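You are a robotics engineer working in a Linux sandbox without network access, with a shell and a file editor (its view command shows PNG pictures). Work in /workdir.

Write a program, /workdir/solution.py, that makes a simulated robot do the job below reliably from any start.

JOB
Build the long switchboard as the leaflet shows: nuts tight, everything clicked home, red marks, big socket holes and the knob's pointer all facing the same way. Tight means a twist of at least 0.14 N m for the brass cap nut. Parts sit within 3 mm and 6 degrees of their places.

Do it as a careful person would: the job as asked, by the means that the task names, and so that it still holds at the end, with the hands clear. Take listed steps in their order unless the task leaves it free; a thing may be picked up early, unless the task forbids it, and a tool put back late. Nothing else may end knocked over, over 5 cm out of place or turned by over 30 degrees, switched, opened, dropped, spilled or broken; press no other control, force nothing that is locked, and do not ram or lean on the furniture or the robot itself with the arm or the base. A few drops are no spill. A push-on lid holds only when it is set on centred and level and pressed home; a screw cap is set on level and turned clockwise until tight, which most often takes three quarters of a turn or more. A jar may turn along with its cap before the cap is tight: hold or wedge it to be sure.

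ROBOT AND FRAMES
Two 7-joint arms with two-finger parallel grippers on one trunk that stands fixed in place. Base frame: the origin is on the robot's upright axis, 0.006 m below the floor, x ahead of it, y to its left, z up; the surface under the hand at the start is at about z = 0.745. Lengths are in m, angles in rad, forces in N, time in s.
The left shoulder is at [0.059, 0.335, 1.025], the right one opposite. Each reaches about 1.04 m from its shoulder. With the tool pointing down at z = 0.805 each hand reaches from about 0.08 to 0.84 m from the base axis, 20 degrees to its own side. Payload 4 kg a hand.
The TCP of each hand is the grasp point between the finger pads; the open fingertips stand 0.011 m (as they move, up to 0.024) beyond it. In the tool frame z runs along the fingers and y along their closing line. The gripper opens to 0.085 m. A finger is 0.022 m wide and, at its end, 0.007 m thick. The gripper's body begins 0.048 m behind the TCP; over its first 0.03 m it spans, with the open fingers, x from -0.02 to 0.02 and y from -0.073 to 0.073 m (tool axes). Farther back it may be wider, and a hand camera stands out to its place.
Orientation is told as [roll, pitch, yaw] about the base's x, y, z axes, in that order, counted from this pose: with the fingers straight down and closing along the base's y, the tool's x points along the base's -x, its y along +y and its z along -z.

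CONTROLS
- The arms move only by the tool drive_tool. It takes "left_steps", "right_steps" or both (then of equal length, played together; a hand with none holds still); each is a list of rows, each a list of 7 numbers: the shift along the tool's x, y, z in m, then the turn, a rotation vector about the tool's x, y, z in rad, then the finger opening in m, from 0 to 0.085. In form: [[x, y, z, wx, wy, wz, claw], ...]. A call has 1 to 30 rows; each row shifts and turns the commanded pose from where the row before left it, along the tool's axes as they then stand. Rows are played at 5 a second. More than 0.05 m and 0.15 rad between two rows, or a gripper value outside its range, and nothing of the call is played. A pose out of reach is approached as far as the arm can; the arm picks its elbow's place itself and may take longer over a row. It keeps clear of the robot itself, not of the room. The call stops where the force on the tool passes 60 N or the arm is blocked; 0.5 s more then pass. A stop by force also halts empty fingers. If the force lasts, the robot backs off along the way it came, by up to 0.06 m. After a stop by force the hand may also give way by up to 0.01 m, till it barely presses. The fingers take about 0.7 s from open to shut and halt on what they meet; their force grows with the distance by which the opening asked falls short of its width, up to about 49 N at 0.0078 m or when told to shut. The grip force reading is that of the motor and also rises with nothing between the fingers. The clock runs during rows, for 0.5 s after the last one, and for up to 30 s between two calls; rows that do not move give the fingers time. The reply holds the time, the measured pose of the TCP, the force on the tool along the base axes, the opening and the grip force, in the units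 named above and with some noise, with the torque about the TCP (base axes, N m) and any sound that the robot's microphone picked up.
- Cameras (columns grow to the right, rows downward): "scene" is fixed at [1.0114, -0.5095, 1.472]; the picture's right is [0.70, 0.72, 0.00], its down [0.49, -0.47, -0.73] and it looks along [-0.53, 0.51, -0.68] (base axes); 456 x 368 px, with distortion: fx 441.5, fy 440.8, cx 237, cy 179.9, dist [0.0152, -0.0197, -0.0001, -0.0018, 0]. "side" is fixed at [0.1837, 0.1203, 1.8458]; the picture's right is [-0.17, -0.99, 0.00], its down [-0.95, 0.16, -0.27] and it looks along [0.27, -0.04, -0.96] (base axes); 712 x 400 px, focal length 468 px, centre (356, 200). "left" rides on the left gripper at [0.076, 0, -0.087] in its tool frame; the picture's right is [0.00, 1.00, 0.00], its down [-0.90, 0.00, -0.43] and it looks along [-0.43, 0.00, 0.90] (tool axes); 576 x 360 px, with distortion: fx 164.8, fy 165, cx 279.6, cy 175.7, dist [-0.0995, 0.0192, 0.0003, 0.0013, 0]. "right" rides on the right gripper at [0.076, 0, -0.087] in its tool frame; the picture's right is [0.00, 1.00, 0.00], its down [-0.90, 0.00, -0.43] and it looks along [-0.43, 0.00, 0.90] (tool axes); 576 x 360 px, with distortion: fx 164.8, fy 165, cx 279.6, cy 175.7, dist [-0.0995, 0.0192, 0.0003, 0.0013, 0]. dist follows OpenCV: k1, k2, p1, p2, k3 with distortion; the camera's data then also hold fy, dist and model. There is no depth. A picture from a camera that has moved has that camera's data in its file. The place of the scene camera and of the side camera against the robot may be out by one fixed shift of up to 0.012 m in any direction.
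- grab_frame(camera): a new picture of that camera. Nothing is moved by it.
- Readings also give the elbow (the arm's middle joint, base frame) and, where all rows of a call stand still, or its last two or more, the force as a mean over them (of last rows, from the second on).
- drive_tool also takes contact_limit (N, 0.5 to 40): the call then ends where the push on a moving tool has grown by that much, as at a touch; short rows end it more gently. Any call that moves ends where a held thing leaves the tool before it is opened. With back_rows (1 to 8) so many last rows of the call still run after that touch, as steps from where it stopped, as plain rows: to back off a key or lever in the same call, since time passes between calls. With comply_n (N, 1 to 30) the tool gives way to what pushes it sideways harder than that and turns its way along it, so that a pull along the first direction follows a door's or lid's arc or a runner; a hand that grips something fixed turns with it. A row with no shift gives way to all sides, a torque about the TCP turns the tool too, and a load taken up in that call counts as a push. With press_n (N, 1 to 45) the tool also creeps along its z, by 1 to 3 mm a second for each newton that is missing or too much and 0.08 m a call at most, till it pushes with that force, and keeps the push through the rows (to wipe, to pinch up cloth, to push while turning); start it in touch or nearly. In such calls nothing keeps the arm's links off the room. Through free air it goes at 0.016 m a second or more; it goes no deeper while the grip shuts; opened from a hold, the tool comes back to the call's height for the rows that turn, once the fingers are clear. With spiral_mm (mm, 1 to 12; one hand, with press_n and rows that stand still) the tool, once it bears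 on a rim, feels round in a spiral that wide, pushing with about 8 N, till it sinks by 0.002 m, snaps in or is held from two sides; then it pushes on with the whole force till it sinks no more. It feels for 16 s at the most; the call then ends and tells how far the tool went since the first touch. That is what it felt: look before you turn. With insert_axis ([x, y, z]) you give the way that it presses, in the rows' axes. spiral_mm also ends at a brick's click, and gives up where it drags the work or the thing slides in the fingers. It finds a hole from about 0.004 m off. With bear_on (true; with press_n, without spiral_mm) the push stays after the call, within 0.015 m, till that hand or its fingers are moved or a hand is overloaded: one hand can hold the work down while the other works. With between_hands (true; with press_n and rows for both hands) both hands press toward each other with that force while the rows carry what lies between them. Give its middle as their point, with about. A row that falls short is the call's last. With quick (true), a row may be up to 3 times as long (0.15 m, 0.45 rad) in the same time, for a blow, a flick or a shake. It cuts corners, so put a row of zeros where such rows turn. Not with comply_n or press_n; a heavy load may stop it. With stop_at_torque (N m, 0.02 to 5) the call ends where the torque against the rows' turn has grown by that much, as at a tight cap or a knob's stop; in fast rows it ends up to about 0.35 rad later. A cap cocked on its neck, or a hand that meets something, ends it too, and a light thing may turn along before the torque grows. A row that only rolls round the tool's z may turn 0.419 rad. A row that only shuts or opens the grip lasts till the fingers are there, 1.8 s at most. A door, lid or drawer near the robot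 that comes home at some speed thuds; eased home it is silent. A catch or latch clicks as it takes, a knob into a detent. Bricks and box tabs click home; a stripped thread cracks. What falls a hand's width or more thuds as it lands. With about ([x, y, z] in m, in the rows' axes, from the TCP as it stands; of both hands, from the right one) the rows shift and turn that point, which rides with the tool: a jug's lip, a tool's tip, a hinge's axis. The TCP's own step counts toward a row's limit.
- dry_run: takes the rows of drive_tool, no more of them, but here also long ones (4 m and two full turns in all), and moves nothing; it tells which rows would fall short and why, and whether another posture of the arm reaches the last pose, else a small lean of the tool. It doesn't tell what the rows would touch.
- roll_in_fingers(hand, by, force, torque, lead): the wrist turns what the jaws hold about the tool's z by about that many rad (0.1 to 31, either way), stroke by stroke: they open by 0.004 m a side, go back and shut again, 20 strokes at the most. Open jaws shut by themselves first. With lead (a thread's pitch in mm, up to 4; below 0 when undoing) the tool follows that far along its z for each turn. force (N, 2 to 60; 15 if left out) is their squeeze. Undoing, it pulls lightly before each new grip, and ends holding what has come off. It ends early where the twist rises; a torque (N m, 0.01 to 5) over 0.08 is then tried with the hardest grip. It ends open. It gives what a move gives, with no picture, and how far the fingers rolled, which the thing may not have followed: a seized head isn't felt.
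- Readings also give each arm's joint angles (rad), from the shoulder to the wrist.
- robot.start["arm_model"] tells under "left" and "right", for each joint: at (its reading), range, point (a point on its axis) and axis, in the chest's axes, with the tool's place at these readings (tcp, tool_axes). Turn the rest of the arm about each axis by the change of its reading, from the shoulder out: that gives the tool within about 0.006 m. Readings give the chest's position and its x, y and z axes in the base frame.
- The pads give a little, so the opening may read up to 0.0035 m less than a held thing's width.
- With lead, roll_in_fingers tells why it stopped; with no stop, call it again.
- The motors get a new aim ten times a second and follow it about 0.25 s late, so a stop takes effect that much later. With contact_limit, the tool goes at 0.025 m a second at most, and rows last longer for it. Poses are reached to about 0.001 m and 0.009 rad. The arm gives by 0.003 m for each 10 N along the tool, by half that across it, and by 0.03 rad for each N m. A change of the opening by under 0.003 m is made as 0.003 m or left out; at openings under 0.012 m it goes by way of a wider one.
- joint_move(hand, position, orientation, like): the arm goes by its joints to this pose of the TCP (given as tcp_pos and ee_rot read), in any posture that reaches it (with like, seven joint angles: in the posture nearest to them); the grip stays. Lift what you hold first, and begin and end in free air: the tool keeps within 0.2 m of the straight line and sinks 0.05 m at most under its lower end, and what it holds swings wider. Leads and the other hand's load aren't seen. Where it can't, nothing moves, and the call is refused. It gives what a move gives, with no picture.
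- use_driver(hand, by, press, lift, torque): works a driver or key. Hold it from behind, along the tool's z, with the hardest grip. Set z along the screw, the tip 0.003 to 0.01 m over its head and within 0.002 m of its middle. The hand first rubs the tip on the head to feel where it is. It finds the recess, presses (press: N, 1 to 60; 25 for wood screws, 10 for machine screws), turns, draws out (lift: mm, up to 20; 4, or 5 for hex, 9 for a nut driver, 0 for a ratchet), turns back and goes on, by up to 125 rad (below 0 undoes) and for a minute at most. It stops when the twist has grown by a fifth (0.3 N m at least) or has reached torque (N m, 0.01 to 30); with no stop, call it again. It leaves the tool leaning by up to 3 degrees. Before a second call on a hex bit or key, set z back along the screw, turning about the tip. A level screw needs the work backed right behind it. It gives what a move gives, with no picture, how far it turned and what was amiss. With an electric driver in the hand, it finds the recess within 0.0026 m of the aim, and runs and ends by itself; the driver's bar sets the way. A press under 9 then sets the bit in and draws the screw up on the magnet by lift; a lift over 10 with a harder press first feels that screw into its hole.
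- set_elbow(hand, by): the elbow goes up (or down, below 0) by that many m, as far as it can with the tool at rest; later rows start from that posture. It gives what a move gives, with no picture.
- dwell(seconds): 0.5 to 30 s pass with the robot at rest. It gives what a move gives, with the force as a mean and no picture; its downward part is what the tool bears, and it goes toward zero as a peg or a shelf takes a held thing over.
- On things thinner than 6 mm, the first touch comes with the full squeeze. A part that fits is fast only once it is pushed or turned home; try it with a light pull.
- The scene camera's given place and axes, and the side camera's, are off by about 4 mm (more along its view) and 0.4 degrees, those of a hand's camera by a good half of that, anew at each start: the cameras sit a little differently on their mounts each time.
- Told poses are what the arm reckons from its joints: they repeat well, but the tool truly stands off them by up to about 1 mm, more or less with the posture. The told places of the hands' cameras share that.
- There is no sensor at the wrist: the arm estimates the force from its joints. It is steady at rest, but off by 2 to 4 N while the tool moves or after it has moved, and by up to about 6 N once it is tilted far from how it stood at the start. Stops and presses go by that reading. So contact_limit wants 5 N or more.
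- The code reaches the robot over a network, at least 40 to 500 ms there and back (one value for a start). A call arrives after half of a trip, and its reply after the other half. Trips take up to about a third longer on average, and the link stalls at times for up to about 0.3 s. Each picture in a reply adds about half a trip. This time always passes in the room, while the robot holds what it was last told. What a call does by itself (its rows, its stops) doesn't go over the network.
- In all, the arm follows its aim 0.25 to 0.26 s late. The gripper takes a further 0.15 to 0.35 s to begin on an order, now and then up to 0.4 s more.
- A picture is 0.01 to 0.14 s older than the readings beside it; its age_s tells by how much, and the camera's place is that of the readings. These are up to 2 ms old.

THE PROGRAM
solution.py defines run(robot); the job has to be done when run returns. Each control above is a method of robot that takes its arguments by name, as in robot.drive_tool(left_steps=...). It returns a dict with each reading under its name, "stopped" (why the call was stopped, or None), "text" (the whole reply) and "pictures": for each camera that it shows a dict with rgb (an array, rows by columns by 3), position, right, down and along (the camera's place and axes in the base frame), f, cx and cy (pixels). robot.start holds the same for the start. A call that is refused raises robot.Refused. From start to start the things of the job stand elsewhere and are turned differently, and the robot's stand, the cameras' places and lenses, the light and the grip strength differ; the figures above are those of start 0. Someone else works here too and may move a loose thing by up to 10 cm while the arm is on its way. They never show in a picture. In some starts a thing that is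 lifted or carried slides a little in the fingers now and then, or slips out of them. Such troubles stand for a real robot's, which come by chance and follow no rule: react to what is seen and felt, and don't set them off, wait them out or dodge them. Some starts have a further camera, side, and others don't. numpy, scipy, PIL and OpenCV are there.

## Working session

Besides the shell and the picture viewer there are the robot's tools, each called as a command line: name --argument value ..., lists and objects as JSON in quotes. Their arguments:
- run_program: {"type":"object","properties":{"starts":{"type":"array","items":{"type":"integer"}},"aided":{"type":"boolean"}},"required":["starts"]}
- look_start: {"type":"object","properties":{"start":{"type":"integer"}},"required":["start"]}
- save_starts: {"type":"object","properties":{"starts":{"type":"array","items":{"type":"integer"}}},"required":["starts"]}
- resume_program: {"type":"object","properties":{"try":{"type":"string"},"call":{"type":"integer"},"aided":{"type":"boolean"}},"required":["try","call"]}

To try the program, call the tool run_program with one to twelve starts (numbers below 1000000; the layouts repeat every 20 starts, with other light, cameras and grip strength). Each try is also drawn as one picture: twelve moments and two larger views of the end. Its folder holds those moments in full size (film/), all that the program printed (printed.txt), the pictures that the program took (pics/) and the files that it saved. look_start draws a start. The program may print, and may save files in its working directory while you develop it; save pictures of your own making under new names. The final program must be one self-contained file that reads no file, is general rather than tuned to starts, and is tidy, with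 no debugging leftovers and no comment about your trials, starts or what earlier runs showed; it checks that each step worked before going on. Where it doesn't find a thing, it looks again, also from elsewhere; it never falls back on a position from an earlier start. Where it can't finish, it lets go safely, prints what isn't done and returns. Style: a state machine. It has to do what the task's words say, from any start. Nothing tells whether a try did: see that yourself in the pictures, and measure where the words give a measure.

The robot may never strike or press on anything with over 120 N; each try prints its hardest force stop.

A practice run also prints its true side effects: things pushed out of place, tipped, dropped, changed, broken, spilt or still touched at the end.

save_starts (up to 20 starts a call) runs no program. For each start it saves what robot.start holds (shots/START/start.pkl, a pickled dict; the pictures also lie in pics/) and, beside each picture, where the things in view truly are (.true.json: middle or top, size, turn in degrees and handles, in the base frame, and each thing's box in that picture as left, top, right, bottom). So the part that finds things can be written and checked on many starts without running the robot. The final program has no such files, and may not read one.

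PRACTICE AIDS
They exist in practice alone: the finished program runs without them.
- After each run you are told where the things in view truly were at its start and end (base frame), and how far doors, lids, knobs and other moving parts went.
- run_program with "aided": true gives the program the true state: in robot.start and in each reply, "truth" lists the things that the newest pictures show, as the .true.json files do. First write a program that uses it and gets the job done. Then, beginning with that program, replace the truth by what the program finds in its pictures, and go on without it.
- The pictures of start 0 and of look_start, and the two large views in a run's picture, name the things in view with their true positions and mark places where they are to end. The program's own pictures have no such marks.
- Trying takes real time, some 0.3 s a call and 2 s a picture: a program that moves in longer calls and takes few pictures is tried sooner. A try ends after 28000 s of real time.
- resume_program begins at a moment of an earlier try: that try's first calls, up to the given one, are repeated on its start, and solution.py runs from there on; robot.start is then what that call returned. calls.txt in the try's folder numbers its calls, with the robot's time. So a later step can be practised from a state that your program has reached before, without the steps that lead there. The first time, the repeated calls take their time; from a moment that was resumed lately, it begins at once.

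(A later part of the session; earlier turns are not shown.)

View /workdir/runs/045_start231/film.png

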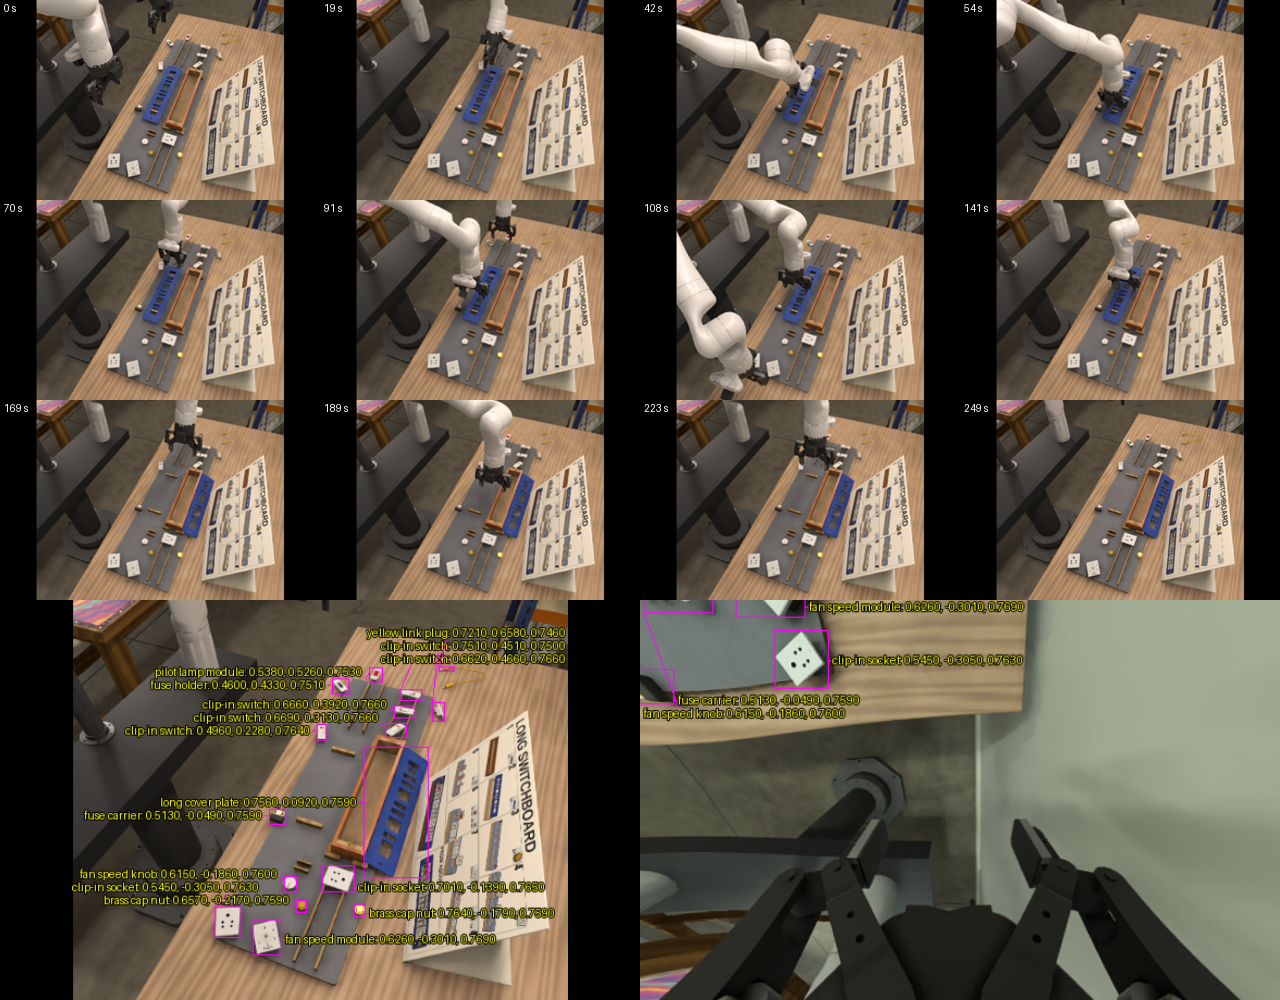

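View /workdir/runs/045_start234/film.png

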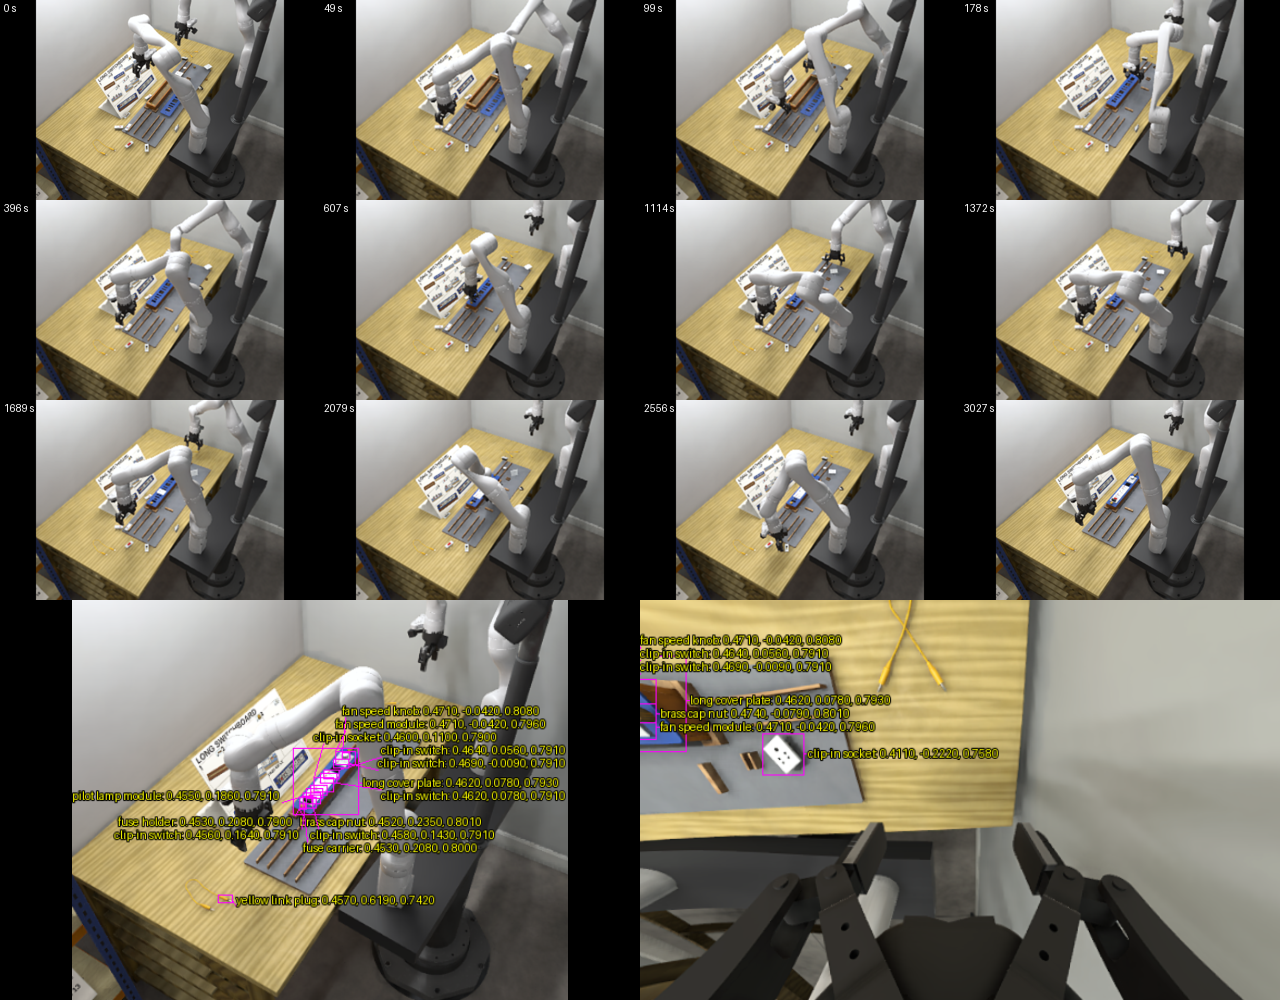

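```bash
cd /workdir; wc -l src/*.py; ls dev
```

```text
    93 src/00_head.py
    61 src/05_hand_shape.py
   102 src/10_camera.py
   114 src/15_edges.py
   298 src/20_arms.py
    95 src/30_board.py
   180 src/35_shapes.py
   174 src/40_bench.py
   229 src/45_recognise.py
   136 src/50_stock.py
   246 src/55_grasps.py
   191 src/60_skills.py
   452 src/70_builder.py
  2371 total
a1.py
a2.py
a3.py
cal.pkl
calib.py
calls.py
cfg.json
cl.sh
data.py
e1.py
e2.py
e3.py
e4.py
e5.py
e6.py
e7.py
e8.py
e9.py
ed.py
f1.py
h1.py
harness.py
ins.py
k1.py
k2.py
k3.py
k4.py
k5.py
k6.py
kin.py
lg.sh
mk.sh
mock.py
n1.py
off.py
p1.py
p2.py
q1.py
q2.py
q3.py
q4.py
q5.py
q6.py
r1.py
r10.py
r11.py
r12.py
r13.py
r14.py
r2.py
r3.py
r4.py
r5.py
r6.py
r7.py
r8.py
r9.py
resume.json
show.py
sl.sh
tr.sh
truth.py
w1.py
x2.py
x3.py
x4.py
x5.py
xlib.py
```

```bash
cd /workdir
cat src/00_head.py src/30_board.py src/70_builder.py
```

```text
"""Builds the long switchboard with two arms and their hand cameras."""
import re
from contextlib import suppress
from dataclasses import dataclass, replace
from enum import Enum, auto
from functools import cached_property, lru_cache
from itertools import product

import cv2
import numpy as np
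from scipy import ndimage
from scipy.optimize import linear_sum_assignment
from scipy.spatial.transform import Rotation

cv2.setNumThreads(1)

MM = 0.001
HANDS = ("left", "right")
X, Y, Z = np.eye(3)


# ---------------------------------------------------------------------------
# Geometry
# ---------------------------------------------------------------------------

def ramp(values, zero, one):
    return np.clip((values - zero) / (one - zero), 0, 1)


def turn(vector):
    """Rotation matrix (or matrices) of a rotation vector in rad."""
    return Rotation.from_rotvec(vector).as_matrix()


def spin(axis, degrees):
    """Rotation matrix about a unit axis."""
    return turn(np.asarray(axis) * np.radians(degrees))


def turn_vector(matrix):
    return Rotation.from_matrix(matrix).as_rotvec()


def unit(vector):
    vector = np.asarray(vector)
    return vector / np.maximum(np.linalg.norm(vector, axis=-1, keepdims=True), 1e-12)


def degrees_between(a, b):
    return float(np.degrees(np.arccos(np.clip(unit(a) @ unit(b), -1, 1))))


class Pose:
    """A rigid placement: origin p and axes R (columns); on the left of @ it may also be a stack of them."""

    def __init__(self, p=(0, 0, 0), R=None):
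        self.p = np.array(p, float)
        self.R = np.eye(3) if R is None else np.array(R, float)

    def __matmul__(self, other):
        return Pose(self.p + self.R @ other.p, self.R @ other.R)

    def __call__(self, points):
        return np.asarray(points) @ self.R.T + self.p

    @property
    def inverse(self):
        return Pose(-self.R.T @ self.p, self.R.T)

    @property
    def tilt(self):
        return degrees_between(self.R[:, 2], Z)

    def shifted(self, by):
        return Pose(self.p + by, self.R)

    def nudged(self, step):
        """Shifted by step[:3] and turned by step[3:6], both in the outer frame."""
        return Pose(self.p + step[:3], turn(step[3:6]) @ self.R)

    def toward(self, other, share):
        return self.nudged(share * np.r_[other.p - self.p, turn_vector(other.R @ self.R.T)])

    def gap(self, other):
        """Distance in m and angle in degrees to another pose."""
        return (float(np.linalg.norm(self.p - other.p)),
                float(np.degrees(np.linalg.norm(turn_vector(self.R.T @ other.R)))))


def stacked(poses):
    return Pose([pose.p for pose in poses], [pose.R for pose in poses])


# ---------------------------------------------------------------------------
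# The plate and the box: x runs to the robot's right, y away from it; sizes in mm before scaling
# ---------------------------------------------------------------------------

PLATE_SIZE = (354, 76.6)
PLATE_THICKNESS = 3
STUD_X = 163
SLOTS = [("holder", -135), ("lamp", -112.5), ("switch", -90), ("switch", -67.5), ("socket", -33.75),
         ("switch", 0), ("switch", 22.5), ("socket", 56.25), ("switch", 90), ("fan", 123.75)]
CUTOUT_SIZE = dict(holder=(16.4, 32.4), lamp=(15, 21.8), switch=(12, 34.5), socket=(31.6, 34.6), fan=(36.5, 29.7))

PLATE_RIM = rectangle_outline(np.zeros(3), PLATE_SIZE, PLATE_THICKNESS, corner=8, pitch=4)
CUTOUTS = [rectangle_outline(X * x, CUTOUT_SIZE[kind], PLATE_THICKNESS, True, pitch=3) for kind, x in SLOTS]
STUD_HOLES = [circle_outline(X * STUD_X * side, 5.1, PLATE_THICKNESS, True) for side in (-1, 1)]
PLATE_EDGES = sum(CUTOUTS + STUD_HOLES, PLATE_RIM)

BOX_EDGES = rectangle_outline(np.zeros(3), (351, 73.6), 46, pitch=4) + rectangle_outline(
    np.zeros(3), (314.6, 58), 30, True, pitch=4)

# How far a pose may be off before it is fitted to pictures: shifts in m, then turns in rad
SIDEWAYS = [0.003, 0.003, 1e-6, 1e-6, 1e-6, 0.01]
SLIGHTLY = [0.003] * 3 + [1e-6, 1e-6, 0.01]
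ANYHOW = [0.004] * 3 + [0.004, 0.004, 0.03]
WIDELY = [0.012] * 3 + [0.012, 0.012, 0.09]


def scaled(pose, scale):
    """A pose that also scales what it places."""
    return Pose(pose.p, pose.R * scale)


def spot_plate(view, plane):
    """A rough pose of the plate from its blue patch, or None where it cannot lie in this plane."""
    rgb = view.rgb.astype(np.float32)
    blue = (rgb[..., 2] > 1.7 * rgb[..., 0] + 8) & (rgb[..., 2] > 1.3 * rgb[..., 1]) & (view.clear > 0)
    patches = cv2.findContours(cv2.morphologyEx(blue.astype(np.uint8), cv2.MORPH_CLOSE, np.ones((3, 3))),
                               cv2.RETR_EXTERNAL, cv2.CHAIN_APPROX_NONE)[0]
    for patch in sorted(patches, key=cv2.contourArea, reverse=True)[:4]:
        points = view.on_plane(patch[:, 0], plane)[:, :2].astype(np.float32)
        corners = cv2.boxPoints(cv2.minAreaRect(points))
        short, long = sorted(np.diff(corners[:3], axis=0), key=np.linalg.norm)
        if np.allclose(np.linalg.norm([long, short], axis=1) / MM / PLATE_SIZE, 1, atol=0.17):
            along = unit([*long, 0]) * np.sign(long[0])
            return plane @ Pose([*corners.mean(0), 0], np.column_stack([along, np.cross(Z, along), Z]))
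    return None


def plate_on_table(views):
    """A rough pose of the plate on its battens that these views agree on, or None."""
    guesses = list(filter(None, (spot_plate(view, TABLE_AHEAD.shifted(Z * 0.028)) for view in views)))
    return Pose(np.median(stacked(guesses).p, 0), guesses[-1].R) if guesses else None


def seeing(views, pose, outline, share=0.2):
    return [view for view in views if view.shows(view.project(pose(outline.points))).mean() > share]


def calibrate(views, plate, scale, outline, reaches):
    """Fit the plate's pose, the kit's scale and the cameras' seats on the hands to many views."""
    cameras = list(dict.fromkeys(view.camera for view in views))

    def place(view):
        first = 7 + 6 * cameras.index(view.camera)
        return lambda x: ((view.tool @ view.camera.mount.nudged(x[first:first + 6])).inverse
                          @ scaled(plate.nudged(x), scale + x[6]))

    sights = [Sight(view, outline, BLUE, place(view)) for view in seeing(views, plate, outline)]
    fit = fit_outlines(sights, [0.01] * 3 + [0.001, 0.001, 0.02, 0.03] + ([0.003] * 3 + [0.005] * 3) * len(cameras),
                       reaches)
    for camera, step in zip(cameras, fit.unknowns[7:].reshape(-1, 6)):
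        camera.mount = camera.mount.nudged(step)
    for view in views:
        vars(view).pop("clear", None)
    return plate.nudged(fit.unknowns), scale + fit.unknowns[6], fit


def refit(views, pose, scale, edges, spread, reaches=(4, 3, 2, 1.5)):
    """A pose fitted anew to pairs of an outline and its colour, with the fit's quality."""
    def place(view):
        to_camera = view.eye.inverse
        return lambda x: to_camera @ scaled(pose.nudged(x), scale)

    fit = fit_outlines([Sight(view, outline, colour, place(view)) for view in views for outline, colour in edges],
                       spread, reaches)
    return pose.nudged(fit.unknowns), fit


def likeliest_plate(views, guesses, scale, edges):
    """The best fit to these edges of the plate that any of the guesses leads to, also when it is slid along."""
    rough = [refit(views, guess @ Pose(X * slide * MM), scale, [(PLATE_RIM, BLUE)], WIDELY, (10, 8, 6, 3, 2))[0]
             for guess in guesses if guess for slide in (0, -15, 15, -30, 30)]
    fits = [refit(views, pose, scale, [(edges, BLUE)], ANYHOW) for pose in rough]
    return max(fits, key=lambda fit: fit[1].matched * fit[1].share ** 2)[0]


# ---------------------------------------------------------------------------
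# The state machine
# ---------------------------------------------------------------------------

MOST_SETBACKS, MOST_STOPOVERS = 8, 10
POINTER_TOLERANCE = 2.5

# For the left hand, and mirrored for the right: places to look for the kit from, in the base frame,
# and places of the camera in the plate's frame, each with the hand's turn and roll
LOOKOUTS = ((0.5, 0.25), (0.4, 0.4), (0.6, 0.2))
CALIBRATION_VIEWS = ((-0.16, 0.06, 0.17, 90, 0), (-0.02, 0.1, 0.17, 90, 0), (-0.1, 0.08, 0.2, 0, -30),
                     (0.13, 0.04, 0.18, -90, 0))


class State(Enum):
    FIND_KIT = auto()
    CALIBRATE = auto()
    SURVEY = auto()
    CHOOSE = auto()
    LOCATE = auto()
    PICK = auto()
    SET_DOWN = auto()
    ALIGN = auto()
    INSERT = auto()
    FASTEN = auto()
    POINT = auto()
    TICK_OFF = auto()
    RECOVER = auto()
    REVISIT = auto()
    FINISH = auto()
    DONE = auto()


@dataclass(eq=False)
class Job:
    """A part to fit: its kind, where its top belongs (mm from the middle of the plate's top), and what it goes on.

    Once it was left in its seat, seated counts how many more times it is felt for there before it is sought elsewhere.
    """
    kind: str
    x: float
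    z: float
    needs: str = "plate"
    stopovers: int = 0
    setbacks: float = 0
    seated: int = 0

    def __str__(self):
        return f"{self.kind} at {self.x:+.0f} mm"


def leaflet():
    """The jobs in the leaflet's order."""
    slot = dict(SLOTS)
    return [Job("plate", 0, 0, "box"), Job("nut", STUD_X, 13.7), Job("nut", -STUD_X, 13.7),
            *(Job(kind, x, FLANGE) for step in ("socket", "switch", "holder", "lamp", "fan")
              for kind, x in SLOTS if kind == step),
            Job("knob", slot["fan"], 22, "fan"), Job("carrier", slot["holder"], 17.3, "holder")]


class Builder:
    """Each state is a method of the same name that returns the next state or raises a Setback."""

    def __init__(self, robot):
        self.rig = Rig(robot)
        self.views = [View(arm.camera, robot.start["pictures"][arm.name], arm.width) for arm in self.rig.arms]
        self.jobs, self.failed = leaflet(), []
        self.plate, self.scale = None, 1.0
        self.bench = self.stock = None
        self.surveys = self.sought_in_vain = 0
        self.plan = self.hold = None

    def run(self):
        state = State.FIND_KIT
        while state is not State.DONE:
            state = self.step(state)

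    def step(self, state):
        try:
            return getattr(self, state.name.lower())()
        except (Setback, ValueError) as setback:
            print(f"{self.job}, {state.name}: {setback}")
            self.job.setbacks += 1
            if isinstance(setback, Astray) and self.job.seated:
                self.job.seated -= 1
            return State.RECOVER if self.job.setbacks < MOST_SETBACKS + 3 else State.FINISH

    # ---- what the states share ----

    @property
    def job(self):
        return self.jobs[0]

    @property
    def arm(self):
        return self.plan.arm

    @property
    def seat(self):
        if self.job.kind == "plate":
            return self.bench.pose(0, 0, PLATE_THICKNESS)
        return self.plate @ Pose(np.array([self.job.x, 0, self.job.z]) * MM * self.scale)

    @property
    def seated_tool(self):
        """Where the tool is when the held part is in its seat, turned the way that was planned."""
        seat = min(equivalent_seats(self.seat, self.job.kind), key=lambda pose: pose.gap(self.plan.goal)[1])
        return seat @ self.hold.inverse

    def terrain(self, without=None):
        return Terrain(self.bench, self.stock.obstacles(without))

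    def best_plan(self, parts):
        fee = 10 + 4 * self.job.stopovers
        plans = [Planner(self.rig.arms, self.terrain(part), part, self.seat, fee).best() for part in parts]
        if not any(plans):
            for arm in self.rig.arms:
                arm.shunned.clear()
            for part in parts:
                self.stock.forget(part)
            raise Setback("there is no way to take it")
        return min(filter(None, plans), key=lambda plan: plan.cost)

    def park(self, arm):
        goal = parking_pose(arm)
        if arm.pose.gap(goal)[0] > 0.02:
            arm.untangle()
            arm.rise_clear()
            arm.opening = WIDE_OPEN
            arm.go(goal, quick=True)

    def make_room_for(self, arm):
        self.park(next(other for other in self.rig.arms if other is not arm))
        arm.untangle()

    def travel(self, goal, opening):
        """Bring the empty hand over everything to a pose, changing its opening on the way."""
        up, *onward = self.terrain().route(self.arm, goal, np.vstack(hand_clouds(*sorted([self.arm.opening, opening]))))
        self.arm.go(up)
        self.arm.grip(opening)
        self.arm.go(*onward, quick=True)
        self.arm.raise_elbow()

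    def look_around(self, point, R):
        """Three close views of a point, with the hand turned about like these axes and another way after a setback."""
        views, heading = [], np.degrees(heading_of(R)) + (0, 45, -45)[int(self.job.setbacks) % 3]
        for tool in viewpoints(self.arm, self.terrain(), point, heading):
            self.travel(tool, WIDE_OPEN)
            views.append(self.arm.look())
        return views

    def carry(self, goal):
        cloud = np.vstack([*hand_clouds(*[self.plan.grasp.width] * 2), self.hold(self.plan.part.shape.cloud[::20])])
        self.arm.go(*self.terrain().route(self.arm, goal, cloud))
        self.arm.raise_elbow()
        if not self.arm.holding:
            raise Setback("it slipped out of the fingers")

    def porch(self, tool):
        """From the tool's pose at the seat, the pose in front of the box in which part and seat are both in view."""
        return tool.shifted(self.bench.box.R @ [0, -0.105, 0.04])

    def free_edges(self):
        """The plate's rim and those of its cut-outs that are still empty."""
        fitted = self.stock.fitted if self.stock else []
        filled = [self.plate.inverse(part.pose.p)[0] / MM / self.scale for part in fitted]
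        free = [cutout for cutout, (_, x) in zip(CUTOUTS, SLOTS) if not np.isclose(x, filled, atol=10).any()]
        return sum(free, PLATE_RIM)

    def plate_in(self, views, guess, spread):
        """The plate's pose near a guess, or None."""
        plate, fit = refit(views, guess, self.scale, [(self.free_edges(), BLUE)], spread)
        return plate if fit.share > 0.35 else None

    def note_plate(self, plate):
        """Once it is on the box, the plate tells where the whole kit has slid to."""
        self.plate, box = plate, self.bench.box
        if self.job.kind != "plate":
            self.bench.box = Pose([*plate.p[:2], box.p[2]], axes_along(box.R[:, 2], plate.R[:, 1]))

    def seek_plate(self, arm):
        """Find the plate where it was last seen, on its battens, on the box or leaning against it."""
        planes = [self.bench.pose(*PLATE_ON_BATTENS)]
        planes += [self.bench.pose(0, -38, 2) @ Pose(R=spin(X, tilt)) for tilt in (0, 25, 35, 45, 55, 65)]
        for height in (0.17, 0.27):
            views = []
            for x in (-0.14, -0.03):
                arm.go(camera_over(arm, self.bench.box, [x * arm.side, -0.05, height], 180 + 90 * arm.side),
                       quick=True, exact=False)
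                views.append(arm.look())
            guesses = [self.plate] + [spot_plate(view, plane) for view in views for plane in planes]
            if plate := self.plate_in(views, likeliest_plate(views, guesses, self.scale, self.free_edges()), ANYHOW):
                return self.note_plate(plate)
        raise Setback("the plate is not in sight")

    def check_plate(self):
        self.seek_plate(self.arm)
        holes = np.outer([-STUD_X, STUD_X], X) * MM * self.scale
        if np.linalg.norm(self.plate(holes) - self.seat(holes), axis=1).max() > 6 * MM:
            raise Astray("it does not lie flat on the box")
        self.plate = self.seat
        self.bench.mount_plate()

    def click_home(self):
        """Press until it clicks; a part that clicked on its way in must be felt to lie flush."""
        opening = ON_FLANGE_ENDS if self.job.kind in CUTOUT_SIZE else SHUT
        axes = centring_axes if self.job.kind == "knob" else touching_axes
        if not press_home(self.arm, self.seat, opening, axes, (0.18, 0.28, 0.1)[int(self.job.setbacks) % 3]):
            if not self.rig.clicks or height_over_seat(self.arm, self.seat, self.plate, opening) > 0.7 * MM:
                raise Setback("it did not click home")

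    # ---- the states ----

    def find_kit(self):
        """Find the plate in the views at hand, or else from high above, and get its rough pose and size."""
        views, self.views = self.views, []
        if not plate_on_table(views):
            x, y = LOOKOUTS[int(self.job.setbacks) % len(LOOKOUTS)]
            self.rig.go({arm: Pose([x, y * arm.side, TABLE_HEIGHT + 0.3], pointing_down(180)) for arm in self.rig.arms})
            views = [arm.look() for arm in self.rig.arms]
        if not (guess := plate_on_table(views)):
            raise Setback("the kit is not in sight")
        self.rig.table = guess
        self.rig.go({arm: camera_over(arm, guess, [-0.25 * arm.side, 0.03, 0.28], 180) for arm in self.rig.arms},
                    quick=True, exact=False)
        views += [arm.look() for arm in self.rig.arms]
        self.plate, self.scale, _ = calibrate(views, plate_on_table(views), 1.0, PLATE_RIM, (10, 10, 6, 4, 2))
        return State.CALIBRATE

    def calibrate(self):
        """Find how the cameras sit on the hands by looking at the plate and by touching it; then find the box."""
        views = []
        for arm in self.rig.arms:
            self.make_room_for(arm)
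            for x, y, z, turned, roll in CALIBRATION_VIEWS:
                arm.go(camera_over(arm, self.plate, [x * arm.side, y, z], 180 + turned * arm.side, roll * arm.side),
                       quick=True, exact=False)
                views.append(arm.look())
        plate, scale, _ = calibrate(views, self.plate, self.scale, PLATE_RIM, (7, 7, 4, 2))
        self.plate, self.scale, fit = calibrate(views, plate, scale, PLATE_EDGES, (2, 1.5, 1.5))
        if fit.share < 0.5:
            raise Setback("the pictures of it do not agree")
        self.rig.table = box = self.plate @ Pose(-PLATE_ON_BATTENS * MM * self.scale)
        for arm in reversed(self.rig.arms):
            self.make_room_for(arm)
            batten = Pose(X * -BATTEN_X * arm.side * MM * self.scale)
            arm.go(Pose(self.plate(batten.p) + Z * 0.08, touching_axes(arm, self.plate @ batten)), quick=True)
            self.plate = self.plate_in([arm.look()], self.plate, SLIGHTLY)
            if not self.plate:
                raise Setback("it is not where it was")
            height = touch(arm, self.plate @ batten, BESIDE_CUTOUTS, below=0.007)
            rise(arm, 0.07)
            if abs(height) > 4 * MM:
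                raise Setback("touch and sight do not agree")
            arm.camera.mount = arm.camera.mount.shifted(-Z * height)
        box, fit = refit(views, box, self.scale, [(BOX_EDGES, ORANGE)], SLIGHTLY)
        if fit.share < 0.25:
            raise Setback("the box is not in sight")
        self.bench = Bench(box, self.scale)
        self.stock = Stock(self.bench, [job.kind for job in self.jobs[1:]])
        return State.SURVEY

    def survey(self):
        """Sweep both cameras over the bench, along another zigzag each time."""
        views = []
        for arm in self.rig.arms:
            self.park(arm)
        for step in range(9):
            x, y = step / 16 - 0.25, (-0.13, 0.01)[(step + self.surveys) % 2]
            z = 0.125 if self.job.kind == "plate" else 0.155
            self.rig.go({arm: camera_over(arm, self.bench.box, [x - 0.28 * arm.side, y, z], 180 + 90 * arm.side)
                         for arm in self.rig.arms}, quick=True, exact=False)
            views += [arm.look() for arm in self.rig.arms]
        if not self.surveys:
            self.bench.balance(views)
            self.bench.chart_surroundings(views)
        self.stock.update(views)
        self.surveys, self.sought_in_vain = self.surveys + 1, self.stock.missing
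        return State.CHOOSE

    def choose(self):
        while self.jobs and (self.job.setbacks >= MOST_SETBACKS or self.job.stopovers >= MOST_STOPOVERS
                             or self.job.needs in [job.kind for job in self.failed]):
            self.failed.append(self.jobs.pop(0))
        if not self.jobs:
            return State.FINISH
        plate = Part(self.stock.shapes["plate"], self.plate)
        parts = [part for part in [plate, *self.stock.loose] if part.kind == self.job.kind]
        if not parts or self.stock.missing > self.sought_in_vain:
            self.job.setbacks += 2 * (not parts)
            return State.SURVEY
        self.plan = self.best_plan(parts)
        return State.LOCATE

    def locate(self):
        """Look closely at the chosen part and plan anew for how it lies now."""
        arm, part = self.arm, self.plan.part
        self.make_room_for(arm)
        if part.kind == "plate" or self.job.setbacks >= 1:
            self.seek_plate(arm)
        if part.kind == "plate":
            self.plan = self.best_plan([Part(part.shape, self.plate)])
            return State.PICK
        views = self.look_around(part.centre, self.plan.pick.R)
        self.stock.forget(part)
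        others = self.stock.loose
        self.stock.update(views, part.centre)
        found = [seen for seen in self.stock.loose if seen not in others and seen.kind == self.job.kind
                 and np.linalg.norm(seen.centre - part.centre) < 0.03]
        if not found:
            self.job.setbacks += 1
            return State.CHOOSE
        self.plan = self.best_plan(found)
        if np.linalg.norm(self.plan.part.centre - part.centre) > 12 * MM and self.job.setbacks < MOST_SETBACKS:
            self.job.setbacks += 0.3
            return State.LOCATE
        return State.PICK

    def pick(self):
        arm, plan = self.arm, self.plan
        self.make_room_for(arm)
        onward = [self.porch(plan.place)] * plan.fits + [plan.place.shifted(Z * 0.04), plan.place]
        beyond_reach = arm.first_out_of_reach([backed_off(plan.pick), plan.pick, plan.pick.shifted(Z * 0.05), *onward])
        if beyond_reach:
            arm.shunned.append(min(plan.pick, plan.place, key=beyond_reach.gap))
            self.job.setbacks += 0.2
            self.plan = self.best_plan([plan.part])
            return State.PICK if self.job.setbacks < MOST_SETBACKS else State.CHOOSE
        self.travel(backed_off(plan.pick), plan.grasp.opening)
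        self.hold = take(arm, plan)
        self.stock.forget(plan.part)
        return State.ALIGN if plan.fits else State.SET_DOWN

    def set_down(self):
        tool = self.plan.goal @ self.hold.inverse
        self.carry(tool.shifted(Z * 0.012))
        put_down(self.arm, tool, self.plan.grasp.opening)
        self.leave_at(self.plan.goal)
        self.job.stopovers += 1
        return State.CHOOSE

    def leave_at(self, pose):
        """Note that the part is out of the hand and about where it must be."""
        self.plan, self.hold = replace(self.plan, part=replace(self.plan.part, pose=pose)), None
        if self.job.kind == "plate":
            self.plate = pose
        else:
            self.stock.expect(self.plan.part)

    def align(self):
        """From in front of the box, see where the seat is now."""
        self.carry(self.porch(self.seated_tool))
        view = self.arm.look()
        if self.job.kind == "plate":
            held, _ = refit([view], view.tool @ self.hold, self.scale, [(PLATE_EDGES, BLUE)], SLIGHTLY)
            self.hold = view.tool.inverse @ held
            self.bench.box, _ = refit([view], self.bench.box, self.scale, [(BOX_EDGES, ORANGE)], SIDEWAYS)
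            return State.INSERT
        plate = self.plate_in([view], self.plate, SIDEWAYS)
        if plate and plate.gap(self.plate)[0] < 3.5 * MM:
            self.note_plate(self.plate.toward(plate, 0.6))
        else:
            self.seek_plate(self.arm)
        return State.INSERT

    def insert(self):
        tool = self.seated_tool
        self.carry(tool.shifted(Z * 0.022))
        self.rig.clicks = 0
        slide_in(self.arm, tool, ON_THE_RIM[self.job.kind] * MM)
        self.leave_at(tool @ self.hold)
        self.job.seated = 2
        let_go(self.arm, tool, self.plan.grasp.opening)
        return State.FASTEN

    def fasten(self):
        if self.job.kind == "plate":
            self.check_plate()
        elif self.job.kind == "nut":
            screw_tight(self.arm, self.seat, self.plate, self.plan.grasp.width)
        else:
            self.click_home()
        return State.POINT if self.job.kind == "knob" else State.TICK_OFF

    def point(self):
        """Look where the knob points, and turn it until it faces the way of the red marks."""
        arm, seat, width = self.arm, self.seat, self.plan.grasp.width
        above = fingertips_on(seat.p + Z * HOVER, touching_axes(arm, seat), width)
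        for _ in range(5):
            degrees = pointer_turn(self.look_around(seat.p, above.R), replace(self.plan.part, pose=seat))
            if degrees is None:
                raise Astray("its pointer is not in sight")
            if abs(degrees) < POINTER_TOLERANCE:
                return State.TICK_OFF
            self.travel(above, width + FINGER_ROOM)
            twist(arm, seat, width, -np.clip(degrees, -60, 60))
        raise Setback("it does not turn with the fingers")

    def tick_off(self):
        if self.jobs.pop(0).kind != "plate":
            self.stock.note_fitted(self.plan.part)
        for arm in self.rig.arms:
            arm.shunned.clear()
        return State.CHOOSE

    def recover(self):
        """Put back what is held, get the hand clear, and look where the part has got to."""
        if not self.stock:
            for arm in self.rig.arms:
                self.park(arm)
                arm.camera.mount = arm.camera.told_mount
            return State.FIND_KIT
        if not self.plan:
            return State.CHOOSE
        arm = self.arm
        arm.drive(arm.rest(4))
        if self.hold and arm.holding:
            self.plan = replace(self.plan, goal=self.plan.part.pose)
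            return State.SET_DOWN
        if self.hold:
            fallen = arm.pose @ self.hold
            spot = self.bench.local(fallen(self.plan.part.shape.centre))
            self.leave_at(fallen.shifted(Z * (self.bench.height[cells_under(spot)] + 10 - spot[2]) * MM))
        arm.grip(max(arm.opening, self.plan.grasp.opening))
        arm.go(backed_off(arm.pose), exact=False)
        if self.job.setbacks >= MOST_SETBACKS:
            return State.CHOOSE
        if self.job.seated:
            return State.REVISIT
        return State.LOCATE if self.job.kind == "plate" or self.plan.part in self.stock.loose else State.CHOOSE

    def revisit(self):
        """See whether the plate has shifted, and come back over the part that was left in its seat."""
        self.seek_plate(self.arm)
        self.travel(backed_off(self.plan.place), self.plan.grasp.opening)
        return State.FASTEN

    def finish(self):
        for arm in self.rig.arms:
            try:
                if arm.holding:
                    put_down(arm, arm.aim.shifted(-Z * 0.085), self.plan.grasp.opening)
                self.park(arm)
            except Setback as setback:
                print(f"The {arm.name} hand is not parked: {setback}")
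        undone = self.failed + self.jobs
        print(f"Not done: {', '.join(map(str, undone))}." if undone else "The switchboard is built.")
        return State.DONE


def run(robot):
    Builder(robot).run()
```

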